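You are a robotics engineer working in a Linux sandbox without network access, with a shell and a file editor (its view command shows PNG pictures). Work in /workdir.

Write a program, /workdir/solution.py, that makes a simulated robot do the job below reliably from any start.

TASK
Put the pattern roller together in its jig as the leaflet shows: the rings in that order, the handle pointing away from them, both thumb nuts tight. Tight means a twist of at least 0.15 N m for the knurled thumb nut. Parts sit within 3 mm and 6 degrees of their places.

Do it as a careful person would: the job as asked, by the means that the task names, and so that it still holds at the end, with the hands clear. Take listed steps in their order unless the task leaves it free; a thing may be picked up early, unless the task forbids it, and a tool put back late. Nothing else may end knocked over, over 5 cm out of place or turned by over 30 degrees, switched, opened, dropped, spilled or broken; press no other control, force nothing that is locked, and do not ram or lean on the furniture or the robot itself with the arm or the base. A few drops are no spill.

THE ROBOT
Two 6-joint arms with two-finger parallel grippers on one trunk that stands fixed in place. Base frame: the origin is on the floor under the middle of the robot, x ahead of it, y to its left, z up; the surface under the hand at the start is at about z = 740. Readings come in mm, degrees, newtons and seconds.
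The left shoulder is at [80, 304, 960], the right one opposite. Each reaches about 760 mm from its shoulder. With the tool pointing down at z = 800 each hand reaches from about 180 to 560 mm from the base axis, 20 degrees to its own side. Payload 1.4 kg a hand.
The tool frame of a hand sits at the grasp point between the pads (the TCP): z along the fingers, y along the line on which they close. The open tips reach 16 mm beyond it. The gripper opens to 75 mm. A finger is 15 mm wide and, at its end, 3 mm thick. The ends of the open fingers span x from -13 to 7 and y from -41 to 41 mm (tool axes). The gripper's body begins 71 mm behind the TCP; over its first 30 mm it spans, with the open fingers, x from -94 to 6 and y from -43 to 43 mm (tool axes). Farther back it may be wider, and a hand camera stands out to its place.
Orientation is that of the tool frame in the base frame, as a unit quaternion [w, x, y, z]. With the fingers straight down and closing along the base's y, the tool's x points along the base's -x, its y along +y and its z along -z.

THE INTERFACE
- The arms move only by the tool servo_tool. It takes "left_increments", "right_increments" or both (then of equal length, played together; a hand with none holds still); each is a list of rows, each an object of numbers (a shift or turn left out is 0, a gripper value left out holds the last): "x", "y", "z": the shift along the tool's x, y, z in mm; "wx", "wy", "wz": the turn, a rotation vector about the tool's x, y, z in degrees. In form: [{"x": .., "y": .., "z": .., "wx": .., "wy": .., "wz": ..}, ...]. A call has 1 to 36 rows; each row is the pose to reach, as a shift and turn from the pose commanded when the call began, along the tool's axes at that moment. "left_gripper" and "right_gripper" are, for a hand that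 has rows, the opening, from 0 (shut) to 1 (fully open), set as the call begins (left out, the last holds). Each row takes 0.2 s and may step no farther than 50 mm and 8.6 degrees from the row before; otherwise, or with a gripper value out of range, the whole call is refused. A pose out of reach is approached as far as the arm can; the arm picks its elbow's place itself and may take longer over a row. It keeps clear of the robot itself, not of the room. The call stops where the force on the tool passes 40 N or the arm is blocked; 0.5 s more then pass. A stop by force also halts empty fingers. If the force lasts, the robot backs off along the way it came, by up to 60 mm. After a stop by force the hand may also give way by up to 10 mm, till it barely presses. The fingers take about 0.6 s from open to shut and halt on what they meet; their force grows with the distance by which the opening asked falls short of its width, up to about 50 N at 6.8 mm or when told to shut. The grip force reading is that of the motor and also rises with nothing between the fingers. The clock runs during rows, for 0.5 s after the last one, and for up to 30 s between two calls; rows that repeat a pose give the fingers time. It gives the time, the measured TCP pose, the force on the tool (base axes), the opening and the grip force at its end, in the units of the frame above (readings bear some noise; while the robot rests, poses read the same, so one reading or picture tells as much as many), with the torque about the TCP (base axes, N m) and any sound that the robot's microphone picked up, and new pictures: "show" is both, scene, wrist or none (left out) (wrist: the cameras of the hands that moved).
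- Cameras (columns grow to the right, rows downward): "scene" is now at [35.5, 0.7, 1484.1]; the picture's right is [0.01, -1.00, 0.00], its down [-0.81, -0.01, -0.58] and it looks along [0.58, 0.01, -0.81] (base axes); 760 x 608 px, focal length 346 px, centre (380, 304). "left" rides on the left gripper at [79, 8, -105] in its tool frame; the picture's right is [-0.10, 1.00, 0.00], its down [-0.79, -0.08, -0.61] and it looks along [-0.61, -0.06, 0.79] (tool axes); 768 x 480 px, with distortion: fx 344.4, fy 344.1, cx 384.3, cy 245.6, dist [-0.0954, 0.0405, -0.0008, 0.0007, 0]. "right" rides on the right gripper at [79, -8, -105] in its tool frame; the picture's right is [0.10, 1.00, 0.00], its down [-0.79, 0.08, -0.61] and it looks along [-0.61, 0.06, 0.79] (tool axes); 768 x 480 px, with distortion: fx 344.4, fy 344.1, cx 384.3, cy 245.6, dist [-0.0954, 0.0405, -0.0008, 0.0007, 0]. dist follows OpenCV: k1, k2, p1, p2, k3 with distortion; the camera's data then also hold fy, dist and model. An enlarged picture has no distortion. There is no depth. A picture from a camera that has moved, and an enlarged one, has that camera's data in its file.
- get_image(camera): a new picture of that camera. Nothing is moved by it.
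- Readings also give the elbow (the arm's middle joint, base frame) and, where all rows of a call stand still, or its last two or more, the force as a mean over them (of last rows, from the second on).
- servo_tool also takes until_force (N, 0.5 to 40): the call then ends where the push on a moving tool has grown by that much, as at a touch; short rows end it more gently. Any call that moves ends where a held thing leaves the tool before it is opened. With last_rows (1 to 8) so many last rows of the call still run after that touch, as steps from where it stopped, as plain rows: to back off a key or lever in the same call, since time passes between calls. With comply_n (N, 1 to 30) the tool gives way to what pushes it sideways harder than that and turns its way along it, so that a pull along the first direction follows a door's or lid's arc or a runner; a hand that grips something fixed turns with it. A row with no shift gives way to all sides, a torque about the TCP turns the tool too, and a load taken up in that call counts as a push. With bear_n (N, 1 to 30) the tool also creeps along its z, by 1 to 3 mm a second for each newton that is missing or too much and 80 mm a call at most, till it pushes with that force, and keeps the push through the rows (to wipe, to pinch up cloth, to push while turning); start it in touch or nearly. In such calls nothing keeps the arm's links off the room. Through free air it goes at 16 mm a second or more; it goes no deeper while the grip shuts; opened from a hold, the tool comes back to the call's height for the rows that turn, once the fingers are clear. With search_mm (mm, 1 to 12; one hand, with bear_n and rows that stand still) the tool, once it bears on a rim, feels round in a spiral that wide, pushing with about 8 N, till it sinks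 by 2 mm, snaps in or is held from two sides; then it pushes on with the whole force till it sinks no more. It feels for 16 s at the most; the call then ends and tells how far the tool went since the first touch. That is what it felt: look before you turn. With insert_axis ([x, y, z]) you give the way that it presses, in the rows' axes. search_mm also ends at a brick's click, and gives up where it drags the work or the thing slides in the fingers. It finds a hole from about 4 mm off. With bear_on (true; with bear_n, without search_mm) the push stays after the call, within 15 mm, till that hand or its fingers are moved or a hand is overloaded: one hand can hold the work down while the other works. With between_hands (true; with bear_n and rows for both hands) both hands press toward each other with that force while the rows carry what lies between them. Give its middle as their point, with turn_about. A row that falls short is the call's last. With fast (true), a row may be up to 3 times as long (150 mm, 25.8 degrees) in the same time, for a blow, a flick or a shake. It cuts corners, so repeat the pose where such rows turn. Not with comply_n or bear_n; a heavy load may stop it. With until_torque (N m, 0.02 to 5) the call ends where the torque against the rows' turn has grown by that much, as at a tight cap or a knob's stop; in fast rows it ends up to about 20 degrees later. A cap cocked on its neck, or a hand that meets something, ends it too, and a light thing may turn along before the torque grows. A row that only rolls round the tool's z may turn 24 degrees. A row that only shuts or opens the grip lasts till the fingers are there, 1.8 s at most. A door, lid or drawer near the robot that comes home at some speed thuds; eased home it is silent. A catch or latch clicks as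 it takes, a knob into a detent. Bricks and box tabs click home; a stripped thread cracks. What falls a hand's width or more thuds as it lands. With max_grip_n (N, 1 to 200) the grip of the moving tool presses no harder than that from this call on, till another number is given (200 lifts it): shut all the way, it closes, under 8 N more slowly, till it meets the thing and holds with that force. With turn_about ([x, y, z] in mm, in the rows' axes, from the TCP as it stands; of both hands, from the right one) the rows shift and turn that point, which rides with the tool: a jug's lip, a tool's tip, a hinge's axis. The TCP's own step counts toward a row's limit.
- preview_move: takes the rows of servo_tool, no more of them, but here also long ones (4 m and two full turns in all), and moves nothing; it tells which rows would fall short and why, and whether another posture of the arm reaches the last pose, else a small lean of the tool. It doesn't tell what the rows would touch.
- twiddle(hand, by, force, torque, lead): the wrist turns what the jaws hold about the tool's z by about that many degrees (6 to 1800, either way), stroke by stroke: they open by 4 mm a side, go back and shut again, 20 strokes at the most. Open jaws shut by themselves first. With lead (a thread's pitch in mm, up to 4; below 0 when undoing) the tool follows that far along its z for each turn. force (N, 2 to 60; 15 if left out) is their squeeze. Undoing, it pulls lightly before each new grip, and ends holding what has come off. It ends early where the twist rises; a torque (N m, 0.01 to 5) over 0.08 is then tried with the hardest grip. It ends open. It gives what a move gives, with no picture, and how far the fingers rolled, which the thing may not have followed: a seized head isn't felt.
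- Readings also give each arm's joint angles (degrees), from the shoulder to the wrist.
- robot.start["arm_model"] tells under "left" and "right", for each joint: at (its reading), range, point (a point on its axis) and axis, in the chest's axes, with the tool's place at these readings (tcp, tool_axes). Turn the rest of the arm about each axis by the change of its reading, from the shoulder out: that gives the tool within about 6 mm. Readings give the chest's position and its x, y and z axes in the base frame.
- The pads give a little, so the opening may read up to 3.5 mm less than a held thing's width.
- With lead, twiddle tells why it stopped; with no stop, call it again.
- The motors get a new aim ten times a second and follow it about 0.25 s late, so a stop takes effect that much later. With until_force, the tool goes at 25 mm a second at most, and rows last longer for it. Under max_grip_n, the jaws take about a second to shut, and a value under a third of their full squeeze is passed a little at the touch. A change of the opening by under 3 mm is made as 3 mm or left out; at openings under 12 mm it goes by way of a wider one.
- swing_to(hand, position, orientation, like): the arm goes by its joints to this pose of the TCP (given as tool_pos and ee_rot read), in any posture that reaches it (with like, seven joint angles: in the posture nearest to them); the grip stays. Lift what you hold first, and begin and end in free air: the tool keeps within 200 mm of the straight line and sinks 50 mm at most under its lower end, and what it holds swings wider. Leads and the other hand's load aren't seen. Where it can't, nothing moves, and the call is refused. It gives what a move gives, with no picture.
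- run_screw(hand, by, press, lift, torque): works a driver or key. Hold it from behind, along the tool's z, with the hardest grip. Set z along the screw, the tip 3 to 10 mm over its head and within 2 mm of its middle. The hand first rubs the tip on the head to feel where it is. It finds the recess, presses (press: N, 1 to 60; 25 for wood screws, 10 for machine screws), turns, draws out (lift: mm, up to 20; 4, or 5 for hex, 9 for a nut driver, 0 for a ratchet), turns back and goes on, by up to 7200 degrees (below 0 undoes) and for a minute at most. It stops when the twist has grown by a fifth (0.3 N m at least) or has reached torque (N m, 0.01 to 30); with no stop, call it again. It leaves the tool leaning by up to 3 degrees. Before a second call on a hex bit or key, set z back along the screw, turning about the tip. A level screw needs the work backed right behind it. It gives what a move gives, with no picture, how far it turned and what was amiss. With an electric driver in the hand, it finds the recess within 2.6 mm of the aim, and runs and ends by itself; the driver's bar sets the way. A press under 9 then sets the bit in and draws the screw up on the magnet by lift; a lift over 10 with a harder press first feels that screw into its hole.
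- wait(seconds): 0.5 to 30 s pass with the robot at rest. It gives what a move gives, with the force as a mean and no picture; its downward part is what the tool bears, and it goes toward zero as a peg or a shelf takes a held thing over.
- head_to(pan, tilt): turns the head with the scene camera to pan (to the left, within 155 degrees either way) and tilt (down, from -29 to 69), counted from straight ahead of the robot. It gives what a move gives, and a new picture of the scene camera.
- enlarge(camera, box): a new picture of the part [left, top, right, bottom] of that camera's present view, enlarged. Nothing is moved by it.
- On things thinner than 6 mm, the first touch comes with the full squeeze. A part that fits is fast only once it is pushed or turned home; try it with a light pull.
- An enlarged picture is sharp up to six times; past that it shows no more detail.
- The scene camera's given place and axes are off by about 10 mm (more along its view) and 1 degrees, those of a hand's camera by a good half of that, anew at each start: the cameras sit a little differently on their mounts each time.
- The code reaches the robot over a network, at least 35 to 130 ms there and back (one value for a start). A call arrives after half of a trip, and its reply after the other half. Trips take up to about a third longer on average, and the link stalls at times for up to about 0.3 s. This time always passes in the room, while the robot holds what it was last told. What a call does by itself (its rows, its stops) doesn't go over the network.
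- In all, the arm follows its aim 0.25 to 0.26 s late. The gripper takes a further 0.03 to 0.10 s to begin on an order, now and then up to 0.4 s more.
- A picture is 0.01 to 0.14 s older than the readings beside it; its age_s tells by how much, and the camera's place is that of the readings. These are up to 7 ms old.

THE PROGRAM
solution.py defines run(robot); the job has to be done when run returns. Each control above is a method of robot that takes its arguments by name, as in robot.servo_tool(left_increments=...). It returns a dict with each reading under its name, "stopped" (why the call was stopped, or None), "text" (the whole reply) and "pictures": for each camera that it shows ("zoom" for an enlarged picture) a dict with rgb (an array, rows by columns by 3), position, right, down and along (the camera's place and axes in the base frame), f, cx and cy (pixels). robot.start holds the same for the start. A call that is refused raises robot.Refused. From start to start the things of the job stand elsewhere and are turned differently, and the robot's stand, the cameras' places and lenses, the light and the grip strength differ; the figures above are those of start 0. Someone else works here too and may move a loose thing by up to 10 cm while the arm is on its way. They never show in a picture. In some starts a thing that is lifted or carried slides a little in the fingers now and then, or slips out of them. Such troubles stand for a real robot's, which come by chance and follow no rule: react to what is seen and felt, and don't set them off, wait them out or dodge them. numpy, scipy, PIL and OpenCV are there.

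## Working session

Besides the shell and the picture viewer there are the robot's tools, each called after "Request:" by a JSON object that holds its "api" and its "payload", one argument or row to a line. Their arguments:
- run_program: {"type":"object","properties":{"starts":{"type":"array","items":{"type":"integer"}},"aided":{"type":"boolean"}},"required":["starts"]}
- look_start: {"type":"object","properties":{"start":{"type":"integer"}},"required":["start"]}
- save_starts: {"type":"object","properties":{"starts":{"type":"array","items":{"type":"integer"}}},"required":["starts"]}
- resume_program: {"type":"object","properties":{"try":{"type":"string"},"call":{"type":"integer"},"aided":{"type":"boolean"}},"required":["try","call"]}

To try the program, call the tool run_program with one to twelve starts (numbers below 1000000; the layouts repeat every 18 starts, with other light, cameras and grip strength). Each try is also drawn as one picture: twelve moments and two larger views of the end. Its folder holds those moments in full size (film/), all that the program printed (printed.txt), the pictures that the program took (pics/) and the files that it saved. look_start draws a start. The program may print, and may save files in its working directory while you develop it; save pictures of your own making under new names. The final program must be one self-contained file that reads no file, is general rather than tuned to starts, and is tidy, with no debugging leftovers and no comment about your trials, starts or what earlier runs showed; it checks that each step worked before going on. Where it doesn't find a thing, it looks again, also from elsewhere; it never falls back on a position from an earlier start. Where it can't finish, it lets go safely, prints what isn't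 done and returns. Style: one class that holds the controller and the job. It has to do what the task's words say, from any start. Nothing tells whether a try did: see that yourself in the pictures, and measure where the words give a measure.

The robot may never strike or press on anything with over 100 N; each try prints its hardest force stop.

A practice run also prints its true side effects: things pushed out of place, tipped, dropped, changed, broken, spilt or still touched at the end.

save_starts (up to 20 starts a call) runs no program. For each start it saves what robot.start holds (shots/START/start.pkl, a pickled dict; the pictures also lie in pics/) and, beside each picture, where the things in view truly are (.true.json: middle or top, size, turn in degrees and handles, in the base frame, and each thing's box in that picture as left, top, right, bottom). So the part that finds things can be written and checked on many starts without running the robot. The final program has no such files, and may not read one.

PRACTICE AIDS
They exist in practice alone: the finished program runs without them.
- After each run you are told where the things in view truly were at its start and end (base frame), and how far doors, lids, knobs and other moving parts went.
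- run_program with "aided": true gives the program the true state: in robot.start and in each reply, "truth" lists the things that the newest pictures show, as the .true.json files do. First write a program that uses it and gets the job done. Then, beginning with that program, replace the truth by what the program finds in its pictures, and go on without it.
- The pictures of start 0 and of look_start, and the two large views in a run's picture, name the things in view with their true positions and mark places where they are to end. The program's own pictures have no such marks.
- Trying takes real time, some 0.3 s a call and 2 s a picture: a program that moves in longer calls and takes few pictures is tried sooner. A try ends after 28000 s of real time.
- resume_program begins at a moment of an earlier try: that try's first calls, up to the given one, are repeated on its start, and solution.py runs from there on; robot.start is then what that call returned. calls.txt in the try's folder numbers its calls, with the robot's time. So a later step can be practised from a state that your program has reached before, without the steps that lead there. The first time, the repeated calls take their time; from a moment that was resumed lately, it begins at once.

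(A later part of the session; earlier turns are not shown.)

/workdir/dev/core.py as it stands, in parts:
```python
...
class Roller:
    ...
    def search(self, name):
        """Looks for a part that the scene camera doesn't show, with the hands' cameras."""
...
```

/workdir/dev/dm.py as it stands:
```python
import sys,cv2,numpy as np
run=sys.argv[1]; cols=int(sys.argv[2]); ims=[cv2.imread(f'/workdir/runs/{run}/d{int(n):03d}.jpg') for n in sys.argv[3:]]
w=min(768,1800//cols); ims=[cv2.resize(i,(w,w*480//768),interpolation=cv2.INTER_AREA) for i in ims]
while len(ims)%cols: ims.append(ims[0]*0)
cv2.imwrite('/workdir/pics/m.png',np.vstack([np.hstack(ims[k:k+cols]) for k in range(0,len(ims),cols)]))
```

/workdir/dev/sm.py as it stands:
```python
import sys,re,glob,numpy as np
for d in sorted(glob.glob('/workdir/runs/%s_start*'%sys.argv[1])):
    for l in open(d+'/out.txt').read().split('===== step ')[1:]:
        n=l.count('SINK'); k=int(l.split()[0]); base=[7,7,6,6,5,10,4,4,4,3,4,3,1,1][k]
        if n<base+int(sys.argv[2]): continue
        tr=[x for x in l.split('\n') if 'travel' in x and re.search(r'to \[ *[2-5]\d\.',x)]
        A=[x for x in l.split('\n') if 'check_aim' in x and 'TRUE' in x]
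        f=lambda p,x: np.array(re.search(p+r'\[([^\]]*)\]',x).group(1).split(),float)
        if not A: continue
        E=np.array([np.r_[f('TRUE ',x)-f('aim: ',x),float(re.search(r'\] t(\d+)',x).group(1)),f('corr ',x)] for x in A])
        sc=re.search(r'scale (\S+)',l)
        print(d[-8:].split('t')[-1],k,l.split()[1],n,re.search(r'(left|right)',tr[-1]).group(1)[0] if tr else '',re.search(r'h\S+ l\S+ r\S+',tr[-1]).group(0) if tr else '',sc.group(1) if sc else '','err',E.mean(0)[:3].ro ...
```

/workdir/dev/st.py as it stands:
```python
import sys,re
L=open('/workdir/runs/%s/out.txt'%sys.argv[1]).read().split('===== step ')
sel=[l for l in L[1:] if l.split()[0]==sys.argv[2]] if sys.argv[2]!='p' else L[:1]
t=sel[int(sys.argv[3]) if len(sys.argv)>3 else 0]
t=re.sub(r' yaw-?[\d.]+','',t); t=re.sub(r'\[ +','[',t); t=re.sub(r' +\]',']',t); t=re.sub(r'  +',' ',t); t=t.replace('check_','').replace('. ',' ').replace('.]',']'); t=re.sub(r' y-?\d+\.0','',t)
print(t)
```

```bash
cd /workdir/dev; python st.py 035_start43 5 | cut -c1-200| head -60; echo; python st.py 035_start48 9 | cut -c1-200 | head -40; echo; python st.py 035_start51 11 | cut -c1-200| head -30
```

```text
5 handle time 417.3 real 754 TRUE [0 0 71] t0
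 plan handle right q0.62 open 37 [71.9 -174.5 22.9] h5 l14 r-15 relay to [-109.9 -216.1 12] ax[0 0]
 travel left to [-239 452.3 268.5] h0 l-0 r0 pace [4 36 36]
 travel right to [56.4 -162.1 74.2] h5 l14 r-15 pace [4 36 36]
 430.6 take_bearings: right True off [0.3 -0.9 0.1 0.1 0.1 0.1] bias [0.3 -0.3 0.2] q3 59 v [0 0 0] [93]
 430.6 inspect: handle [36.2 -179.2 12] ax[0 -0] moved [0 -0 -0 0 0 -0] #85 TRUE [87 -174 12] t0 [94]
 433.3 inspect: handle [36.4 -179.6 12] ax[0 -0] moved [0.2 -0.3 -0 -0 -0 -0.1] #86 TRUE [87 -174 12] t0 [94]
 441.0 hold: slid [1.3 -1.6 -0.8 0.5] w 20.5 F [-2 -1 -1] #87 TRUE [87 -176 19] t1 [97]
 travel right to [-117.5 -179.5 47.8] h97 l15 r-16 pace [4 34 36]
 447.3 take_bearings: right True off [-1 0.6 -0.6 0 -0.1 0.1] bias [-0.4 0.2 -0.1] q3 138 v [0 0 0] [83]
 release at [-116.8 -179.3 22.9] h97 l15 r-16 [-109.3 -215.9 12.3] ax[0.1 -0.3]
 453.9 inspect: handle [-108.8 -216 12] ax[-0 0] moved [0.5 -0 -0.3 -0.3 -0.1 0.1] #88 TRUE [-116 -165 12] t0 [98]
 plan handle right q0.61 open 37 [-116.5 -155.9 18.8] h97 l-30 r-0 
 travel right to [-120 -128.6 66.4] h97 l-30 r0 pace [4 19 34]
 459.2 take_bearings: right True off [1.2 0.8 0.3 0 0.5 -0] bias [0.5 0.8 0.3] q3 93 v [0 0 0] [87]
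 459.2 inspect: handle [-109 -215.9 12] ax[0 0] moved [-0.2 0.1 0 -0 0 -0.1] #89 TRUE [-116 -165 12] t0 [99]
 462.0 inspect: handle [-108.9 -215.6 12] ax[0 0] moved [0.1 0.2 -0 -0 -0 0.1] #90 TRUE [-116 -165 12] t0 [99]
 469.7 hold: slid [-0.2 0.4 -1 0] w 21.9 F [1 2 -2] #91 TRUE [-115 -166 20] t0 [98]
 469.7 allowed: NO 
 469.7 allowed: NO 
 469.7 allowed: NO 
 469.7 allowed: NO 
 469.7 allowed: NO 
 469.7 go_to: NO 
 469.7 allowed: NO 
 469.7 allowed: NO 
 469.7 allowed: NO 
 469.7 allowed: NO 
 469.7 allowed: NO 
 469.7 go_to: NO 
 469.7 allowed: NO 
 469.7 allowed: NO 
 469.7 allowed: NO 
 469.7 allowed: NO 
 469.7 allowed: NO 
 469.7 go_to: NO 
 469.7 allowed: NO 
 469.7 allowed: NO 
 469.7 allowed: NO 
 469.7 allowed: NO 
 469.7 allowed: NO 
 469.7 go_to: NO 
 469.7 allowed: NO 
 469.7 allowed: NO 
 469.7 allowed: NO 
 469.7 allowed: NO 
 469.7 allowed: NO 
 469.7 go_to: NO 
 469.7 allowed: NO 
 469.7 allowed: NO 
 469.7 allowed: NO 
 469.7 allowed: NO 
 469.7 allowed: NO 
 469.7 go_to: NO 
 469.7 !! thread: it can't be seated as it is held []
 469.7 !! install: it can't be seated as it is held [86.9 99.3 99 98]
 479.7 allowed: NO 
 479.7 allowed: NO 
 479.7 allowed: NO 
 479.7 allowed: NO 

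9 bush time 598.3 real 1174 TRUE [0 1 71] t0
 plan bush right q0.86 open 37 [124.1 -102.4 18.2] h20 l35 r-0 
 travel left to [-240.3 407 267.8] h0 l2 r1 pace [4 36 36]
 travel right to [94.5 -113.4 63.2] h20 l35 r-0 pace [4 36 36]
 610.4 take_bearings: right True off [0.5 0.5 0.7 -0.1 -0 0] bias [0.5 -0.4 0.6] q3 78 v [10 -3 2] [84]
 610.4 inspect: bush [127.8 -101.3 4.1] ax[0 0] moved [0 -0.2 -0 0 0 -0] #148 TRUE [128 -101 4] t0 [90]
 612.7 inspect: bush [128.6 -101.9 4.1] ax[0 0] moved [0.8 -0.6 -0 0 -0 0] #149 TRUE [128 -101 4] t0 [92]
 619.5 hold: slid [-0.3 0.1 -0.3 -0.4] w 19.5 F [9 4 -2] #150 TRUE [127 -101 12] t1 [100]
 travel right to [32 42.5 169.7] h40 l35 r-1 pace [4 32 36]
 623.6 take_bearings: right True off [-2.6 1.9 -0.4 -0 0.1 0.3] bias [-1.6 1.6 0] q3 48 v [9 -3 2] [91]
 623.6 aim: [-4.1 27 154.8] ax[0.6 0.2] corr [0.1 0 0.4] slid [-0.4 0.1 0.6 0.1] F [5 5 1] #151 TRUE [-5 27 155] t1 [97 78]
 625.4 aim: [1.5 22.5 149.2] ax[0.3 -0.1] corr [1.4 -1.4 0.6] slid [0.3 -0.1 -0.4 0.1] F [-2 -1 -2] #152 TRUE [1 22 149] t0 [97 77]
 626.7 aim: [1 25.1 151.4] ax[-0.2 -0.3] corr [1.2 -1.5 0.9] slid [-0.2 0 0.3 -0.1] F [-0 -0 -1] #153 TRUE [1 24 151] t0 [98 78]
 627.9 aim: [-0.3 24.9 148.7] ax[-0.1 -0.1] corr [1.3 -1.5 0.5] slid [0.1 -0 -0.1 0] F [-1 -0 -0] #154 TRUE [0 24 149] t0 [96 80]
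 630.1 hold: SINK [-0.5 24.9 142.9] ax[-0.1 -0.2] slid [0.3 -0.1 -0.5 -0] w 19.5 F [3 1 0] #155 TRUE [0 24 143] t0 [96]
 631.9 hold: SINK [-0.3 25.3 137.4] ax[-0.1 -0.2] slid [0 0 -0 0] w 19.5 F [2 1 1] #156 TRUE [0 24 137] t0 [95]
 633.3 aim: [-0.9 25 128.5] ax[-0 -0.2] corr [1.1 -1.7 0] slid [-0.2 0 0.3 -0.1] F [3 3 0] #157 TRUE [0 24 129] t0 [89 73]
 635.5 hold: SINK [1.5 25.5 124] ax[-0.1 -0.1] slid [0.2 -0.1 -0.3 0.2] w 19.5 F [-3 -2 1] #158 TRUE [2 25 125] t0 [90]
 636.8 aim: [1.1 26 127.9] ax[-0.1 0.2] corr [1.1 -1.6 0.6] slid [-0.2 0.1 0.4 0] F [4 3 0] #159 TRUE [2 25 127] t0 [80 69]
 638.0 aim: [3.8 28.4 127.4] ax[-3.1 -2.6] corr [1.2 -1.4 0.8] slid [-2.6 0.3 4 -4.1] F [-3 -1 -1] #160 TRUE [1 25 129] t0 [60 73]
 639.4 aim: [-0.7 25 132.9] ax[2.3 1.8] corr [1.3 -1.4 0.6] slid [2.6 -0.3 -3.9 4] F [-5 -4 -1] #161 TRUE [-1 24 133] t3 [90 68]
 640.6 aim: [-0.9 24.2 127.5] ax[0.2 0.1] corr [1.3 -1.5 0.4] slid [0.1 -0 -0.2 0.1] F [-6 -4 -2] #162 TRUE [-1 24 128] t0 [89 74]
 642.9 hold: SINK [1 25.1 123.7] ax[-0.2 -0.1] slid [0.2 -0.1 -0.3 -0] w 19.5 F [-2 -0 2] #163 TRUE [1 25 124] t0 [88]
 644.2 aim: [3.3 27.8 125.7] ax[-2.7 -2.9] corr [1.1 -1.5 0.9] slid [-3.5 0.4 5.2 -4.2] F [4 3 0] #164 TRUE [0 24 127] t0 [59 72]
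 645.5 aim: [-2 24.7 132.4] ax[2.6 2.2] corr [2 -0.3 0.3] slid [3.2 -0.4 -4.7 4.1] F [-5 -5 -2] #165 TRUE [-3 24 133] t3 [94 66]
 646.7 aim: [-1.4 24.2 128.1] ax[0.1 0.2] corr [1.8 -0.9 0.8] slid [0.1 -0 -0.1 0] F [5 5 1] #166 TRUE [-2 24 128] t0 [88 68]
 649.0 hold: SINK [1.8 24.6 124.4] ax[-0.9 -0.3] slid [0.1 -0.1 -0.1 0] w 19.5 F [4 4 5] #167 TRUE [2 24 125] t1 [86]
 650.2 aim: [0.4 23.7 129] ax[-0.3 0.2] corr [1.5 -1.3 0.7] slid [-0.1 0 0.1 0] F [-4 -4 -0] #168 TRUE [0 24 129] t0 [86 76]
 651.5 aim: [-0.5 24.4 128.7] ax[-0 0.4] corr [1.4 -1 1.2] slid [-0 0 0 0] F [-3 -3 -0] #169 TRUE [0 24 129] t0 [90 70]
 652.7 aim: [1.6 25.7 126.9] ax[-1.8 -4] corr [1.4 -1.4 0.6] slid [-1.4 0.3 1.9 -4.2] F [-6 -3 -1] #170 TRUE [0 24 128] t0 [55 75]
 653.9 aim: [3.1 27.8 128.1] ax[-0.5 0.2] corr [1.4 -1.2 0.9] slid [-1.5 0.2 2.1 -0.1] F [-5 -5 -1] #171 TRUE [0 24 130] t4 [59 73]
 656.5 !! hold: it doesn't sit in the fingers as it should [44.3 44.3 46.4]
 #172
 656.5 !! thread: it doesn't sit in the fingers as it should [72.9 44.3 44.3 46.4]
 656.5 !! install: it doesn't sit in the fingers as it should [72.9 44.3 44.3 46.4]
 travel right to [69.4 -174.9 45.7] h61 l30 r-2 pace [4 34 36]
 663.8 take_bearings: right True off [0.2 -0.1 -1.9 0 0 0.1] bias [-0.4 0.1 -0.8] q3 81 v [10 -3 2] [89]
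 release at [69.5 -174.2 20.6] h60 l30 r-2 [73 -167.6 4.5] ax[0.1 0.1]
 670.0 inspect: bush [71.4 -172.8 4.1] ax[0 0] moved [-1.6 -5.2 -0.4 0.1 -0.1 0] #173 TRUE [72 -173 4] t0 [96]
 travel right to [-234.6 -437.6 268] h-3 l-1 r3 pace [4 36 36]

11 plate time 692.5 real 1326 TRUE [0 0 71] t0
 plan plate right q0.75 open 41 [-34.1 -217 21.7] h93 l50 r-0 
 travel right to [-32 -259.1 57] h93 l50 r0 pace [4 31 36]
 698.6 take_bearings: right True off [-0.2 -0 -1.1 0.1 -0.1 -0.1] bias [0.1 -1 0.5] q3 99 v [0 0 0] [90]
 698.6 inspect: plate [-34.9 -200.5 9] ax[-0 0] moved [-0 -0.5 -0 0 0 0.2] #187 TRUE [-35 -200 9] t0 [99]
 701.5 inspect: plate [-34.3 -201.7 9] ax[-0 0] moved [0.6 -1.2 0 -0 -0 -0.3] #188 TRUE [-35 -200 9] t0 [99]
 706.2 reach: miss [0.1 0.2 1.3 -0 0 0] 
 release at [-33.8 -219.4 20.4] h93 l50 r0 
 710.5 !! fetch: the fingers missed it [89.8 99 98.7]
 710.5 !! install: the fingers missed it [89.8 99 98.7]
 travel right to [-237.7 -492.1 268.3] h-0 l-0 r1 pace [4 36 36]
 716.3 find_on_rod: None score 0.24 at seat 0.05 median 0.05 #189 TRUE [-70 -220 9] t0 
 716.3 survey: #190 plate [-35 -200 9]; nut [-115 -16 7]; nut [64 -291 7] [89 55 68]
```

```bash
cd /workdir/dev; cat st.py; python sm.py 035 3 | cut -c1-220
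```

```text
import sys,re
L=open('/workdir/runs/%s/out.txt'%sys.argv[1]).read().split('===== step ')
sel=[l for l in L[1:] if l.split()[0]==sys.argv[2]] if sys.argv[2]!='p' else L[:1]
t=sel[int(sys.argv[3]) if len(sys.argv)>3 else 0]
t=re.sub(r' yaw-?[\d.]+','',t); t=re.sub(r'\[ +','[',t); t=re.sub(r' +\]',']',t); t=re.sub(r'  +',' ',t); t=t.replace('check_','').replace('. ',' ').replace('.]',']'); t=re.sub(r' y-?\d+\.0','',t)
print(t)
37 9 bush 7 l h-60 l25 r-0  err [ 0.4 -0.4 -0.3] tilt 0.0 corr [-1.2 -0.9  0.2] [0.4 0.7 0.5] q3 53
42 1 sleeve 10 r h10 l47 r0  err [-0.  -0.1 -0.9] tilt 2.1 corr [0.4 0.4 0.9] [0.3 0.3 0.8] q3 66
45 0 bush 11 l h-10 l30 r0  err [ 0.3  0.  -1.1] tilt 0.3 corr [-0.7  0.3  1.5] [0.2 0.3 0.4] q3 47
45 4 pink 12 l h-50 l35 r0 0.953 err [ 1.4 -1.7 -1.3] tilt 0.3 corr [-0.5  0.9  1.3] [0.3 0.4 0.4] q3 53
46 0 bush 10 l h-80 l30 r0  err [-0.2 -0.2 -0. ] tilt 0.1 corr [-0.4 -0.2 -0.2] [0.2 0.3 0.3] q3 91
46 13 nut 7 l h-0 l10 r0  err [0.3 0.  0.2] tilt 0.1 corr [ 0.6 -0.6 -0.4] [0.2 0.3 0.3] q3 40
49 11 plate 6 l h-90 l35 r0  err [ 0.3 -0.4 -0.4] tilt 0.1 corr [-0.7  0.3  0.2] [0.2 0.2 0.2] q3 79
51 8 yellow 8 r h60 l45 r-0 0.963 err [-0.5  0.6 -0.4] tilt 0.3 corr [-1.3  0.3  1.2] [0.4 0.3 0.5] q3 45
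51 13 nut 4 r h10 l40 r-0  err [0.6 0.2 0.5] tilt 0.2 corr [-0.2  0.1 -0.5] [0.4 0.1 0.4] q3 48
```

```bash
cd /workdir/dev; awk '/===== step 5/{f=1} /===== step 6/{exit} f' ../runs/035_start43/out.txt | grep -v "allowed: NO" | cut -c1-200 | sed -n '24,70p'; python dm.py 035_start48 3 157 158 160 164 171 172; ls ../runs/035_start43; grep -c preview ../runs/035_start43/calls.txt
```

```text
 469.7 go_to: NO 
 469.7 !! thread: it can't be seated as it is held []
 469.7 !! install: it can't be seated as it is held [86.9 99.3 99.  98. ]
 479.7 go_to: NO 
       travel right to [  29.1 -171.6   43.7] h112 l-30 r-0 pace [ 4. 32. 36.]
 488.1 take_bearings: right True off [-0.8 -0.9  0.7 -0.  -0.3 -0. ] bias [-0.3  0.  -0. ] q3 74 v [0. 0. 0.] [88]
       release at [  29.1 -173.    19.1] h112 l-30 r-1 [  50.9 -228.7   13.1] ax[-0.2 -0.1] yaw111.5
 493.8 inspect: handle [  51.3 -230.1   12. ] ax[-0.  0.] yaw111.4 moved [ 0.4 -1.4 -1.1 -0.1  0.2 -0.1] #92 TRUE [  33. -182.   12.] t0 y111.0 [95]
       travel right to [-234.9 -391.8  267.3] h-2 l1 r3 pace [ 4. 34. 36.]
 500.8 find_on_rod: None score 0.18 at seat 0.03 median 0.05 #93 TRUE [  -2. -202.   12.] t0 y111.0 
 500.8 detect: pink ring [(0.76, array([ 61., 155.,   8.]))] [93 93 94]
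 500.8 survey: #94 teal ring [ -8. 344.   8.]; pink ring [ 61. 155.   8.]; yellow ring [119.  88.   8.]; sleeve [ -83. -260.   22.]; plate [ -35. -200.    9.]; handle [  51. -230.   12.]; nut [-116.  
===== step 5 handle time 500.8 real 924 
       plan handle right q0.87 open 37 [  36.  -190.5   17.8] h-69 l40 r0 
       travel right to [  23.  -157.6   60. ] h-69 l40 r-0 pace [ 4. 36. 36.]
 510.9 take_bearings: right True off [ 0.2 -1.1  0.6 -0.1  0.1 -0. ] bias [-0.  -0.9  0.5] q3 73 v [0. 0. 0.] [78 78 78]
 510.9 !! inspect: it is not where it was [16.5]
     #95
 510.9 !! approach: it is not where it was [77.5 77.6 77.6 16.5]
 510.9 !! fetch: it is not where it was [77.5 77.6 77.6 16.5]
 510.9 !! install: it is not where it was [77.5 77.6 77.6 16.5]
       travel right to [-234.7 -392.2  268.6] h-2 l1 r3 pace [ 4. 36. 36.]
 518.0 find_on_rod: None score 0.19 at seat 0.03 median 0.05 #96 TRUE [ -28. -121.   12.] t0 y112.0 
 518.0 detect: pink ring [(np.float64(0.77), array([ 61., 155.,   8.]))] [93 94 93]
 518.0 survey: #97 teal ring [ -8. 344.   8.]; pink ring [ 61. 155.   8.]; yellow ring [119.  88.   8.]; sleeve [ -83. -260.   22.]; plate [ -35. -200.    9.]; handle [  26. -148.   12.]; nut [-116.  
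===== step 5 handle time 518.0 real 950 
       plan handle right q0.62 open 37 [  10.7 -109.7   18.5] h-68 l30 r0 
       travel right to [  0.3 -84.3  66.1] h-68 l30 r-0 pace [ 4. 36. 36.]
 529.6 take_bearings: right True off [-0.2  0.8 -0.3  0.   0.   0.1] bias [-0.  -0.   0.2] q3 67 v [0. 0. 0.] [91]
 529.6 inspect: handle [  26.  -147.8   12. ] ax[0. 0.] yaw112.0 moved [-0.3  0.3 -0.   0.   0.  -0.2] #98 TRUE [   7. -101.   12.] t0 y112.0 [98]
 532.0 inspect: handle [  26.4 -148.    12. ] ax[-0. -0.] yaw112.0 moved [ 0.4 -0.2 -0.   0.  -0.   0. ] #99 TRUE [   7. -101.   12.] t0 y112.0 [95]
 537.7 check_hold:  slid [ 0.4  0.1 -0.6 -0.2] w 20.5 F [ 3.  2. -1.] #100 TRUE [   8. -100.   19.] t2 y112.0 [94]
       travel right to [ 35.1 -45.8 170.2] h90 l30 r1 pace [ 4. 28. 36.]
 548.4 take_bearings: right True off [-0.5  0.6 -1.2 -0.   0.2  0. ] bias [-0.3  0.5 -1. ] q3 38 v [0. 0. 0.] [92]
 548.4 check_aim: [ -1.8 -25.4 162.6] ax[0.4 0.3] yaw-89.9 corr [-0.3 -0.2  0.3] slid [-0.1  0.   0.1 -0.1] F [12.  3.  2.] #101 TRUE [ -2. -76. 163.] t1 y-90.0 [ 96 100]
 550.6 check_aim: [  1.8 -25.7 158.8] ax[-0.2 -0. ] yaw-90.0 corr [ 0.3 -0.5  1.5] slid [ 0.1  0.  -0.   0. ] F [-4. -1. -2.] #102 TRUE [  2. -77. 159.] t0 y-90.0 [ 96 100]
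 552.0 check_aim: [  0.9 -25.4 156.8] ax[-0.1  0.1] yaw-90.1 corr [ 0.2 -1.   0.7] slid [-0. -0. -0.  0.] F [ 6.  1. -0.] #103 TRUE [  1. -77. 157.] t0 y-90.0 [ 94 100]
 553.4 check_aim: [  1.4 -24.6 158.6] ax[-0.2 -0.2] yaw-90.0 corr [ 0.5 -1.   1.1] slid [-0.   0.   0.1 -0. ] F [-1. -1. -1.] #104 TRUE [  1. -76. 159.] t0 y-90.0 [ 95 100]
 554.8 check_aim: [  1.4 -24.6 158.7] ax[-0.3 -0.2] yaw-90.0 corr [ 0.5 -1.   1.2] slid [ 0.  0. -0.  0.] F [-2. -1. -2.] #105 TRUE [  1. -76. 159.] t0 y-90.0 [ 95 100]
 557.6 check_hold: SINK [ -0.4 -24.4 149.8] ax[-0.1 -0.1] yaw-89.8 slid [-0.  0.  0. -0.] w 20.5 F [-0. -1.  1.] #106 TRUE [ -1. -75. 150.] t0 y-90.0 [95]
 559.3 check_hold: SINK [ -1.4 -24.  143.3] ax[0.2 0. ] yaw-89.7 slid [ 0.1  0.  -0.1  0.1] w 20.5 F [ 5.  1. -0.] #107 TRUE [ -1. -75. 143.] t0 y-90.0 [94]
 560.8 check_aim: [ -1.3 -23.5 136.2] ax[ 0.4 -0.1] yaw-89.8 corr [ 0.4 -0.4  1.3] slid [ 0. -0.  0.  0.] F [-0.  0.  0.] #108 TRUE [ -1. -75. 136.] t0 y-90.0 [94 99]
 562.2 check_aim: [ -0.1 -23.6 135.7] ax[ 0.1 -0. ] yaw-89.9 corr [ 0.4 -0.2  1.3] slid [-0. -0. -0. -0.] F [-2.  0. -1.] #109 TRUE [  0. -75. 136.] t0 y-90.0 [96 98]
 563.7 check_aim: [ -0.1 -23.6 135.7] ax[ 0.1 -0. ] yaw-89.9 corr [ 0.4 -0.2  1.3] slid [ 0.  0. -0.  0.] F [-1. -0. -2.] #110 TRUE [  0. -75. 136.] t0 y-90.0 [96 98]
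 565.1 check_aim: [ -0.4 -24.8 135.2] ax[0.1 0.1] yaw-89.9 corr [ 0.2 -0.3  1.1] slid [-0.  0.  0. -0.] F [5. 2. 1.] #111 TRUE [  0. -76. 135.] t0 y-90.0 [94 98]
 567.4 check_hold: SINK [  0.5 -25.4 130.5] ax[ 0. -0.] yaw-90.0 slid [-0. -0.  0. -0.] w 20.5 F [-4. -1. -1.] #112 TRUE [  1. -77. 131.] t0 y-90.0 [95]
 569.3 check_hold: SINK [ -0.2 -24.5 125.1] ax[ 0.  -0.8] yaw-89.8 slid [-0.2  0.1 -0.5 -0.6] w 20.5 F [3. 1. 1.] #113 TRUE [  0. -77. 125.] t1 y-90.0 [88]
calls.txt
d001.jpg
d002.jpg
d003.jpg
d004.jpg
d005.jpg
d006.jpg
d007.jpg
d008.jpg
d009.jpg
d010.jpg
d011.jpg
d012.jpg
d013.jpg
d014.jpg
d015.jpg
d016.jpg
d017.jpg
d018.jpg
d019.jpg
d020.jpg
d021.jpg
d022.jpg
d023.jpg
d024.jpg
d025.jpg
d026.jpg
d027.jpg
d028.jpg
d029.jpg
d030.jpg
d031.jpg
d032.jpg
d033.jpg
d034.jpg
d035.jpg
d036.jpg
d037.jpg
d038.jpg
d039.jpg
d040.jpg
d041.jpg
d042.jpg
d043.jpg
d044.jpg
d045.jpg
d046.jpg
d047.jpg
d048.jpg
d049.jpg
d050.jpg
d051.jpg
d052.jpg
d053.jpg
d054.jpg
d055.jpg
d056.jpg
d057.jpg
d058.jpg
d059.jpg
d060.jpg
d061.jpg
d062.jpg
d063.jpg
d064.jpg
d065.jpg
d066.jpg
d067.jpg
d068.jpg
d069.jpg
d070.jpg
d071.jpg
d072.jpg
d073.jpg
d074.jpg
d075.jpg
d076.jpg
d077.jpg
d078.jpg
d079.jpg
d080.jpg
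d081.jpg
d082.jpg
d083.jpg
d084.jpg
d085.jpg
d086.jpg
d087.jpg
d088.jpg
d089.jpg
d090.jpg
d091.jpg
d092.jpg
d093.jpg
d094.jpg
d095.jpg
d096.jpg
d097.jpg
d098.jpg
d099.jpg
d100.jpg
d101.jpg
d102.jpg
d103.jpg
d104.jpg
d105.jpg
d106.jpg
d107.jpg
d108.jpg
d109.jpg
d110.jpg
d111.jpg
d112.jpg
d113.jpg
d114.jpg
d115.jpg
d116.jpg
d117.jpg
d118.jpg
d119.jpg
d120.jpg
d121.jpg
d122.jpg
d123.jpg
d124.jpg
d125.jpg
d126.jpg
d127.jpg
d128.jpg
d129.jpg
d130.jpg
d131.jpg
d132.jpg
d133.jpg
d134.jpg
d135.jpg
d136.jpg
d137.jpg
d138.jpg
d139.jpg
d140.jpg
d141.jpg
d142.jpg
d143.jpg
d144.jpg
d145.jpg
d146.jpg
d147.jpg
d148.jpg
d149.jpg
d150.jpg
d151.jpg
d152.jpg
d153.jpg
d154.jpg
d155.jpg
d156.jpg
d157.jpg
d158.jpg
d159.jpg
d160.jpg
d161.jpg
d162.jpg
d163.jpg
d164.jpg
d165.jpg
d166.jpg
d167.jpg
d168.jpg
d169.jpg
d170.jpg
d171.jpg
d172.jpg
d173.jpg
d174.jpg
d175.jpg
d176.jpg
d177.jpg
d178.jpg
d179.jpg
d180.jpg
d181.jpg
d182.jpg
d183.jpg
d184.jpg
d185.jpg
d186.jpg
d187.jpg
d188.jpg
d189.jpg
d190.jpg
d191.jpg
d192.jpg
d193.jpg
d194.jpg
d195.jpg
d196.jpg
d197.jpg
d198.jpg
d199.jpg
d200.jpg
d201.jpg
d202.jpg
d203.jpg
d204.jpg
d205.jpg
d206.jpg
d207.jpg
d208.jpg
d209.jpg
d210.jpg
d211.jpg
d212.jpg
d213.jpg
d214.jpg
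d215.jpg
d216.jpg
d217.jpg
d218.jpg
d219.jpg
d220.jpg
d221.jpg
d222.jpg
d223.jpg
d224.jpg
d225.jpg
d226.jpg
d227.jpg
d228.jpg
d229.jpg
d230.jpg
d231.jpg
d232.jpg
d233.jpg
d234.jpg
d235.jpg
film
film.png
out.txt
pics
printed.txt
solution.py
state00.pkl
state01.pkl
state02.pkl
state03.pkl
state04.pkl
state05.pkl
state06.pkl
state07.pkl
state08.pkl
state09.pkl
state10.pkl
state11.pkl
state12.pkl
state13.pkl
149
```

View /workdir/pics/m.png

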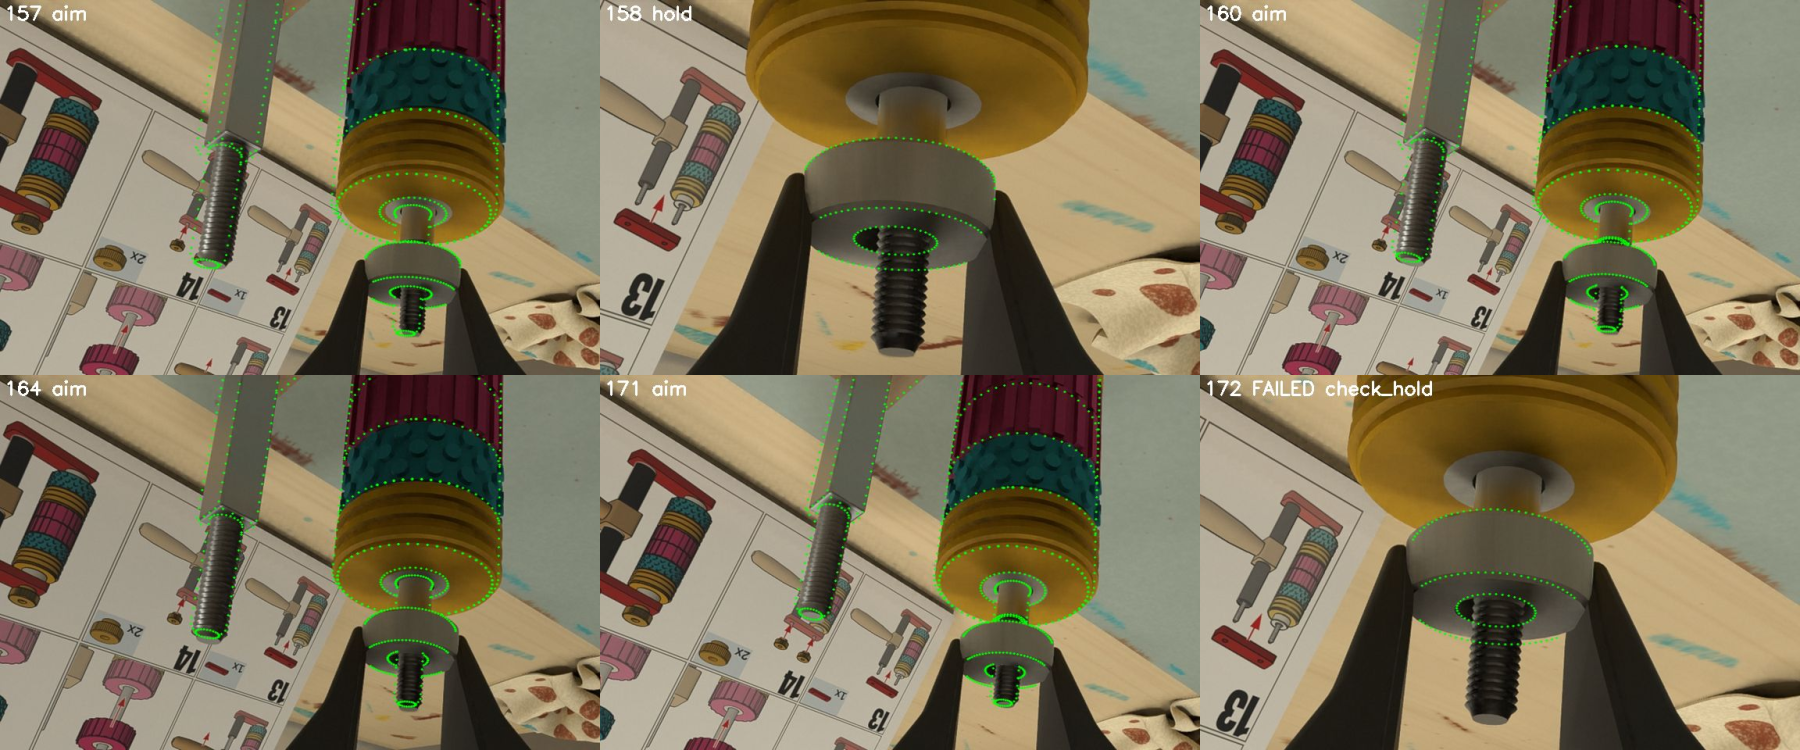

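```bash
cd /workdir/dev; cat > sk.py <<'E'
import sys,re,glob,numpy as np
# per threading: sequence of (aim xy -> sink xy,z)
np.set_printoptions(precision=1,suppress=True)
HALF=dict(bush=4.05,sleeve=22.2,teal=8.05,pink=8.05,yellow=8.05,handle=12,plate=4,nut=7.05)
allm=[]
for d in sorted(glob.glob('/workdir/runs/%s_*'%sys.argv[1])):
    for blk in open(d+'/out.txt').read().split('===== step ')[1:]:
        k,name=blk.split()[:2]; k=int(k); y0=0 if k==11 else -25 if k in(1,5,10,13) else 25
        seq=[];last=None;q3=None
        for l in blk.split('\n'):
            m=re.search(r'q3 (\d+)',l)
            if m and not seq: q3=int(m[1])
            m=re.search(r'(check_aim:|SINK) \[([^\]]*)\]',l)
            if not m: continue
            p=np.array(m[2].split(),float)-(0,y0,HALF[name])
            if m[1]=='SINK' and last is not None: seq.append((last,p)); last=None
            elif m[1]!='SINK': last=p
        for a,b in seq: allm.append(np.r_[a,b,q3])
        if len(seq)>(1 if k>10 else 2): print(d[-2:],k,name,'q3',q3,' '.join('%s>%s'%(a[:2],b) for a,b in seq).replace('  ',' ').replace('[ ','['))
A=np.array(allm)
for lo,hi in (0,45),(45,55),(55,70),(70,200):
    s=A[(A[:,6]>=lo)&(A[:,6]<hi)]; print(lo,hi,len(s),'aim',s[:,:2].mean(0),s[:,:2].std(0),'sink',s[:,3:5].mean(0),s[:,3:5].std(0))
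E
python sk.py 035
```

```text
37 1 sleeve q3 51 [-0.1 0. ]>[-0.2  0.9 137.6] [-0.1 0.4]>[-1.  -0.1 138.7] [-0.5 0.4]>[-0.1 -0.2 117.4]
37 5 handle q3 51 [-0.4 0.1]>[-1.  0.1 136.8] [-0.5 0.1]>[0.4  1.1 117.7] [-0.3 -0.3]>[-0.1 -0.5 117.9]
37 9 bush q3 53 [0.9 -0.5]>[0.  -0.5 137.8] [0.4 0.3]>[-0.1  0. 120.8] [0.1 -0.4]>[0.8 -0.5 120.2] [0. 1.2]>[-0.5  0.5 118.8] [0.6 -0.6]>[1.2 -0.3 119.9] [-0.3 0.8]>[-1.1 -1. 116.7]
37 10 sleeve q3 51 [0. 0.]>[0.6 -0.8 136.5] [-0.7 0.2]>[-0.1  0.5 119. ] [0.1 0.3]>[-0.  -0.5 115.8]
37 11 plate q3 54 [0.6 -0.1]>[0.7 -1.6 141.3] [0.2 0.5]>[-0.2  0.3 138.4]
41 8 yellow q3 75 [-0.1 -0.4]>[-0.9  0.7 137.8] [0.1 0.1]>[-1.2  0.9 120.5] [0.1 -0.7]>[-0.1  1.3 116.5]
42 1 sleeve q3 57 [0.4 -0.1]>[1.1 -0.5 137.5] [-0.3 0.4]>[-0.2  0.3 118.2] [-0.8 0.7]>[-0.9  0.1 117.1]
42 9 bush q3 84 [-0.2 0.5]>[0.  0.3 137.8] [-0.4 -0.4]>[2.1 -1. 121.2] [-0. -0.7]>[-0.1  0.6 117.9]
43 8 yellow q3 51 [-0.2 0.5]>[0.9 -0.4 138.8] [-0.  0.3]>[0.4  0.5 119.4] [0.3 0.6]>[-0.9  0.6 118.9] [-0.  0.2]>[0.6  1.7 116.2]
43 9 bush q3 53 [-0.4 0.2]>[-0.7  0.6 135.8] [0.7 0.1]>[0.3 -0.3 120.8] [0.5 0. ]>[-0.3  0.2 116.9]
43 10 sleeve q3 53 [0.7 0.3]>[-0.3 -1.4 138.7] [-0.4 0.4]>[-2.8 -0.6 138. ] [-0.4 -0.5]>[1.2 -0.4 117.4]
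43 11 plate q3 60 [-0.4 -0.2]>[0.2  0.2 140.3] [-0.1 0.5]>[0.  -0.3 141.2] [0.4 0.4]>[-0.5  1.1 138.8]
45 0 bush q3 47 [-0.3 -0.2]>[0.6  0.1 137.6] [-0.9 0.3]>[3.7  0.3 121. ] [-0.2 -0.1]>[-0.1 -0.7 116.5] [-1.7 0.4]>[2.7  0. 120.7] [1.1 0.5]>[0.9  0. 116.5]
45 4 pink q3 53 [0.4 0.3]>[4.9 -1.3 143. ] [-0.2 -0.4]>[5.7 -1.7 142.8] [0.1 0.8]>[-1.4  1.1 136.3] [-0.8 0. ]>[4.8  0.3 122.1] [-0.1 0. ]>[4.  0.1 122.3] [-0.9 0.2]>[1.9  1.6 120.4] [0.1 -0.3]>[4.7  0.1 121.3] [0.2 0.7]>[4.3  0.7 121.5] [-0.4 1. ]>[-2.  1.6 117.2]
45 10 sleeve q3 54 [-0.6 0.5]>[-0.  0.3 140.3] [0.5 0. ]>[0.  1. 138.4] [0.3 0.1]>[-0.3  0.7 117. ]
46 0 bush q3 76 [-0. -0.3]>[-0.7  0.7 138.8] [-0.4 0.7]>[1.  0.1 119.8] [0. -0.3]>[0.2  0.4 118. ]
46 10 sleeve q3 49 [0.4 0.3]>[0.2  0.1 137.5] [0.5 -0.1]>[0.2  0.8 119.1] [0.4 0.6]>[-0.1 -0.2 117.7]
46 12 nut q3 74 [1. 0.2]>[-0.4  1. 139.8] [-0.5 0.3]>[0.4  0.9 137.2]
46 13 nut q3 74 [-0. -0.5]>[-0.2 -0.2 139.8] [0.5 0.4]>[-0.1  0.1 140.1] [-0.3 -0.2]>[-0.8 -0.1 140.1] [0.5 -0.3]>[1.6 -0.3 140.5] [-0.5 -0.5]>[-0.7 -0.2 140.2] [-0.9 -0.9]>[-1.3  0. 138.8]
47 2 teal q3 51 [-0.6 -0.6]>[-0.9  0.3 137.4] [-0.8 0.3]>[0.2  0.9 118.7] [0. 0.3]>[0.2  1.2 117.2]
47 9 bush q3 53 [0.4 -0.1]>[0.2 -0.1 137.8] [0.3 0.3]>[0.3 -0.2 119.8] [-0.2 0.6]>[-0.  0.1 117.4]
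47 11 plate q3 56 [-0.5 -0.1]>[-0.3 -0.1 140.7] [-0.1 -0.8]>[0.3  0.8 138.5]
48 1 sleeve q3 48 [0.5 0.3]>[-0.3  0.4 137.3] [0.5 -0.5]>[-0.1 -0.4 137.8] [-0.2 0.3]>[0.2 -0.4 117.6]
48 9 bush q3 48 [-0.3 -0.1]>[-0.5 -0.1 138.8] [-0.9 0. ]>[1.5  0.5 120. ] [-0.9 -0.8]>[1.  0.1 119.7] [-1.4 -0.8]>[1.8 -0.4 120.4]
48 11 plate q3 58 [-0.5 -0.4]>[-0.3 -1.9 141.9] [-0.7 0.3]>[-0.6  0.4 138.3]
49 9 bush q3 80 [-0.6 -0.1]>[0.4 -0.3 139.2] [0.2 0.6]>[-1.5  0.4 138. ] [0.2 -0.4]>[-0.5  0.5 117.2]
49 11 plate q3 75 [-0.3 0.1]>[-0.7 -0.3 138. ] [-0.4 0.1]>[-0.1  0.2 139.4]
49 13 nut q3 56 [0.1 -0.3]>[0.1  0.2 139.8] [-0.3 -0.2]>[0.  -0.3 136.5]
51 8 yellow q3 45 [0.3 -0.4]>[-0.2 -0.9 135.4] [0.7 0.2]>[1.  -0.2 121. ] [-0.1 -0.3]>[1.8  0. 120.9] [1. 0.]>[-0.4 -1.1 119.5] [-0.1 0.9]>[3.1  1. 120.9] [0.5 0.1]>[-0.3 -1.1 118.2]
51 13 nut q3 50 [-0.3 0. ]>[2.5  0.1 140.3] [0.3 -0.5]>[-0.4  0.5 139.3]
0 45 5 aim [0.3 0.3] [0.6 0.1] sink [0.1 0. ] [0.4 0.4]
45 55 147 aim [-0.  0.] [0.5 0.4] sink [0.2 0.1] [1.3 0.7]
55 70 58 aim [-0. -0.] [0.5 0.4] sink [-0.2  0.2] [0.5 0.7]
70 200 90 aim [-0.  -0.1] [0.5 0.4] sink [-0.2  0.3] [0.7 0.6]
```

```bash
cd /workdir/dev; python st.py 035_start45 4 | cut -c1-170 | sed -n '5,45p'; python st.py 035_start45 0 | cut -c1-170 | sed -n '7,35p'
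```

```text
 459.8 inspect: pink ring [84.1 136.8 8.1] ax[-0 -0] moved [-0.1 0 -0 -0 0 -0] #90 TRUE [84 137 8] t0 [87]
 463.2 inspect: pink ring [85.5 138.1 8.1] ax[0 0] moved [1.5 1.3 -0 -0 0 0] #91 TRUE [84 137 8] t0 [87]
 466.5 gauge_squash: scale 0.953 [93 93 93]
 467.9 hold: slid [-0.2 -0 0.2 -0.1] w 37.1 F [-1 -0 -1] #92 TRUE [84 138 15] t0 [92]
 travel left to [32.1 48.3 170.4] h-50 l35 r0 pace [4 33 36]
 472.6 take_bearings: left True off [0.5 -0.7 -1.6 0.1 0.2 -0.1] bias [0.2 -0.1 -0.5] q3 53 v [-21 -4 11] [86]
 472.6 aim: [0.2 26.8 160.4] ax[0.7 -0.6] corr [-0.4 0.8 1.6] slid [0.2 0 -0.2 0.2] F [3 -1 0] #93 TRUE [2 24 158] t0 [86 84]
 474.6 aim: [0.4 25.3 152.2] ax[-0.1 0.2] corr [-0.2 1.1 1.7] slid [0 0 -0 -0.1] F [-7 1 -2] #94 TRUE [2 24 151] t1 [89 82]
 476.8 hold: SINK [4.9 23.7 151.1] ax[-1.4 0.2] slid [-0.2 0 0.3 -0] w 37.1 F [-1 0 4] #95 TRUE [7 22 150] t2 [89]
 478.2 aim: [1.1 24.8 154.2] ax[-0.4 0.1] corr [-0.2 1.4 1.4] slid [0.1 -0 -0.1 0] F [-3 1 -2] #96 TRUE [3 23 152] t1 [88 85]
 479.7 aim: [-1.1 25.4 153.7] ax[-0 0] corr [-0.1 1.1 1.6] slid [0.1 0 -0.1 0] F [-9 3 -2] #97 TRUE [1 24 152] t0 [86 81]
 480.9 aim: [0.8 24.8 154.7] ax[-0.2 0.1] corr [-0.2 1.1 1.6] slid [-0.1 -0 0.1 -0] F [-5 2 -1] #98 TRUE [2 23 153] t1 [88 82]
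 482.1 aim: [-0.2 24.6 153.4] ax[0.3 -0] corr [-0.5 1.1 1.6] slid [-0.1 0 0.1 0] F [-4 1 -1] #99 TRUE [1 23 152] t0 [87 86]
 484.6 hold: SINK [5.7 23.3 150.9] ax[-1.7 0.3] slid [0 0 -0.1 -0.1] w 37.1 F [5 1 6] #100 TRUE [8 23 150] t2 [91]
 486.0 aim: [0.1 25.8 152.7] ax[0.1 -0.2] corr [0.2 1.5 1.2] slid [0.1 0 -0.1 0.1] F [-5 2 -2] #101 TRUE [2 25 151] t0 [86 79]
 488.2 hold: SINK [-1.4 26.1 144.4] ax[0.2 0.1] slid [-0.1 -0 0.2 -0] w 37.1 F [3 0 1] #102 TRUE [0 24 143] t0 [88]
 489.9 hold: SINK [-1.7 25.4 138.8] ax[0.2 0.1] slid [0 0 -0 0] w 37.1 F [6 -1 0] #103 TRUE [-1 24 137] t0 [88]
 491.3 aim: [-1.4 25.1 133.5] ax[-0.2 0.2] corr [-0.3 1.6 1.1] slid [-0 -0 0.1 -0] F [0 0 1] #104 TRUE [0 24 133] t0 [85 82]
 492.5 aim: [-0.8 25 132.7] ax[-0.1 -0.2] corr [-0.6 0.4 1.9] slid [0.1 -0 -0.1 0] F [-4 2 -1] #105 TRUE [0 23 131] t0 [84 78]
 495.4 hold: SINK [4.8 25.3 130.2] ax[-4.3 3.7] slid [0 0 -0.1 0.2] w 37.1 F [-4 3 5] #106 TRUE [6 24 130] t6 [86]
 496.7 aim: [-0.1 25 130.9] ax[0.3 -0.1] corr [-0.8 0.4 1.8] slid [-0.1 -0 0.2 -0] F [1 -0 -0] #107 TRUE [1 24 129] t0 [84 78]
 499.6 hold: SINK [4 25.1 130.3] ax[-4.3 4] slid [0.1 0 -0.1 0.1] w 37.1 F [-4 2 3] #108 TRUE [6 24 130] t6 [90]
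 501.0 aim: [-0.3 24.7 131.7] ax[-0 0.2] corr [-0.7 0.4 0.8] slid [-0.1 -0 0.1 -0] F [-4 2 -2] #109 TRUE [1 23 131] t0 [86 76]
 502.3 aim: [-0.9 25.2 131] ax[0.2 0.1] corr [-0.6 0.6 0.6] slid [0.2 0 -0.3 0.1] F [3 -1 1] #110 TRUE [0 23 130] t0 [86 84]
 504.9 hold: SINK [1.9 26.6 128.4] ax[-4 3.7] slid [-0.1 -0 0.2 -0] w 37.1 F [-9 2 1] #111 TRUE [4 25 129] t6 [89]
 506.3 aim: [0.1 24.7 133.8] ax[-0.2 0.4] corr [-0.6 0.5 1] slid [-0 -0 0 -0] F [3 1 0] #112 TRUE [1 23 133] t1 [87 80]
 509.4 hold: SINK [4.7 25.1 129.3] ax[-4.2 3.4] slid [-0 0 0.1 0] w 37.1 F [-5 3 3] #113 TRUE [6 24 130] t6 [90]
 510.9 aim: [0.2 25.7 132.4] ax[-0.2 -0.2] corr [-1.2 1 1] slid [0.1 -0 -0.2 0] F [-10 3 -1] #114 TRUE [2 24 132] t0 [83 78]
 513.7 hold: SINK [4.3 25.7 129.5] ax[-4.4 3.5] slid [-0.1 0 0.1 0] w 37.1 F [4 1 5] #115 TRUE [7 24 130] t6 [91]
 515.0 aim: [-0.4 26 132.3] ax[0.2 0.2] corr [-0.9 0.9 1.3] slid [0 -0 -0.1 0] F [-4 2 -1] #116 TRUE [1 24 132] t0 [85 73]
 517.9 hold: SINK [-2 26.6 125.2] ax[-3.2 3.4] slid [-0.1 -0 0.1 -0.2] w 37.1 F [-4 1 0] #117 TRUE [0 25 124] t5 [91]
 519.9 hold: SINK [-1.5 26.5 119] ax[0.2 0.1] slid [0 -0 -0 0.1] w 37.1 F [-5 2 -0] #118 TRUE [0 24 118] t0 [82]
 521.6 hold: SINK [-1.1 25.7 107.3] ax[-0.1 -0.2] slid [-0 0 0 -0.1] w 37.1 F [-1 1 1] #119 TRUE [1 24 107] t0 [82]
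 release at [31.1 48.9 117.8] h-50 l36 r0 [33.9 45.7 107.3] ax[-0.1 -0.2]
 524.6 find_on_rod: 0.5088321463447514 score 0.67 at seat 0.67 median 0.03 #120 TRUE [35 44 56] t0 [67 67 67]

 270.2 inspect: bush [23.7 145.1 4.1] ax[0 0] moved [-0.1 0.2 0 -0 0 0] #16 TRUE [24 145 4] t0 [91]
 274.7 hold: slid [2.4 -0 0.9 0.3] w 20.8 F [2 -1 -1] #17 TRUE [23 146 11] t0 [92]
 travel left to [33 45.4 172.3] h-10 l30 r0 pace [4 27 36]
 278.3 take_bearings: left True off [3.5 1.1 -1.6 -0.1 0.1 0.2] bias [1.1 -0.2 0.3] q3 47 v [-19 -5 9] [89]
 278.3 aim: [3.2 27.3 156.8] ax[0 0.4] corr [-0.8 0.3 1.6] slid [0.1 -0 -0.2 0.2] F [-5 2 -1] #18 TRUE [4 27 155] t0 [93 79]
 280.2 aim: [-0.8 25.5 146.7] ax[0.5 -0.1] corr [-0.6 0.6 1.1] slid [-0.1 0 0.1 -0.2] F [4 -2 1] #19 TRUE [0 25 145] t1 [91 78]
 281.4 aim: [-0.3 24.8 148.4] ax[0.2 -0] corr [-0.7 0.5 1.3] slid [-0.1 -0 0.1 -0] F [5 -1 1] #20 TRUE [0 25 147] t0 [89 77]
 283.6 hold: SINK [0.6 25.1 141.7] ax[0.1 -0.1] slid [0.1 0 -0.1 -0] w 20.8 F [2 -2 2] #21 TRUE [1 25 141] t0 [91]
 285.1 hold: SINK [0 25 137.2] ax[0.2 -0.1] slid [-0 -0 0 0] w 20.8 F [2 -2 1] #22 TRUE [0 25 136] t0 [91]
 286.5 aim: [-0.9 25.3 129] ax[0.7 -0.3] corr [-0.7 0.8 1.7] slid [0.2 0 -0.3 0.4] F [4 -2 0] #23 TRUE [0 25 127] t0 [89 74]
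 288.9 hold: SINK [3.7 25.3 125.1] ax[-1 0] slid [-0.1 -0 0.1 0.1] w 20.8 F [-0 0 2] #24 TRUE [4 26 125] t1 [92]
 290.1 aim: [0.7 25.5 130.3] ax[-0.3 -0.2] corr [-0.8 0.5 1.8] slid [0 -0 -0.1 0.1] F [-2 2 -1] #25 TRUE [1 26 129] t1 [89 67]
 291.4 aim: [0.6 24 127.7] ax[-0.2 -0.1] corr [-0.7 0.1 1.9] slid [-0.2 -0 0.2 -0.2] F [-8 3 -2] #26 TRUE [0 24 127] t0 [92 65]
 292.6 aim: [-0.2 24.9 127.6] ax[0.4 0] corr [-0.9 -0.2 1.8] slid [0.2 0 -0.3 0.3] F [5 -2 0] #27 TRUE [0 25 126] t0 [87 66]
 294.8 hold: SINK [-0.1 24.3 120.5] ax[-0.2 0.1] slid [-0.1 -0 0.3 -0.4] w 20.8 F [3 -1 1] #28 TRUE [-1 25 120] t1 [89]
 296.4 hold: SINK [0.4 24.6 117.2] ax[-0.3 0.2] slid [-0 0 0 0] w 20.8 F [-1 0 1] #29 TRUE [0 25 117] t1 [88]
 298.0 aim: [-1.3 25 126.3] ax[-0.2 0.1] corr [-1.3 0 0.7] slid [0 -0 -0 -0] F [0 -1 -2] #30 TRUE [-1 25 126] t0 [84 70]
 299.2 aim: [0.8 25.7 130.8] ax[-0 0.3] corr [-0.6 0.5 1.2] slid [-0 -0 0 0] F [-6 2 -1] #31 TRUE [1 26 131] t0 [88 73]
 300.4 aim: [-1.7 25.4 128.4] ax[0.3 -0.2] corr [-0.6 0.3 1.8] slid [0.1 0 -0.2 0.1] F [5 -2 1] #32 TRUE [-2 25 127] t0 [86 62]
 302.6 hold: SINK [2.7 25 124.7] ax[-1 0.1] slid [-0 -0 0 -0.1] w 20.8 F [-1 1 2] #33 TRUE [2 25 125] t2 [87]
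 303.8 aim: [1.1 25.5 129.6] ax[-0.1 -0.4] corr [-0.5 0.3 2] slid [-0 -0 0.1 0.2] F [-4 1 -1] #34 TRUE [1 26 129] t1 [89 61]
 306.2 hold: SINK [0.9 25 120.5] ax[-0 -0.2] slid [-0.1 0 0.1 -0.2] w 20.8 F [-4 1 0] #35 TRUE [0 25 120] t0 [88]
 307.8 hold: SINK [0.7 25.5 115.1] ax[0.1 -0.1] slid [-0 0 0.1 0.1] w 20.8 F [2 -2 0] #36 TRUE [0 25 115] t0 [88]
 310.2 hold: SINK [0.5 24.5 92.1] ax[0 0.1] slid [-0 -0 0 -0] w 20.8 F [1 1 1] #37 TRUE [-1 25 92] t0 [88]
 312.6 hold: SINK [0.4 24.8 69] ax[-0.1 0.1] slid [0 0 -0 -0] w 20.8 F [-0 0 2] #38 TRUE [-1 25 69] t0 [86]
 314.0 hold: SINK [0.3 24.7 63.6] ax[0.2 0.1] slid [0.1 0 -0.1 0.1] w 20.8 F [-1 1 0] #39 TRUE [-1 25 64] t0 [87]
 release at [33.4 45 79.9] h-10 l31 r-0 [35.3 44.7 63.6] ax[0.2 0.1]
 317.1 find_on_rod: 0.9323301120632888 score 0.81 at seat 0.81 median -0.03 #40 TRUE [34 45 12] t0 [83 83 83]
```

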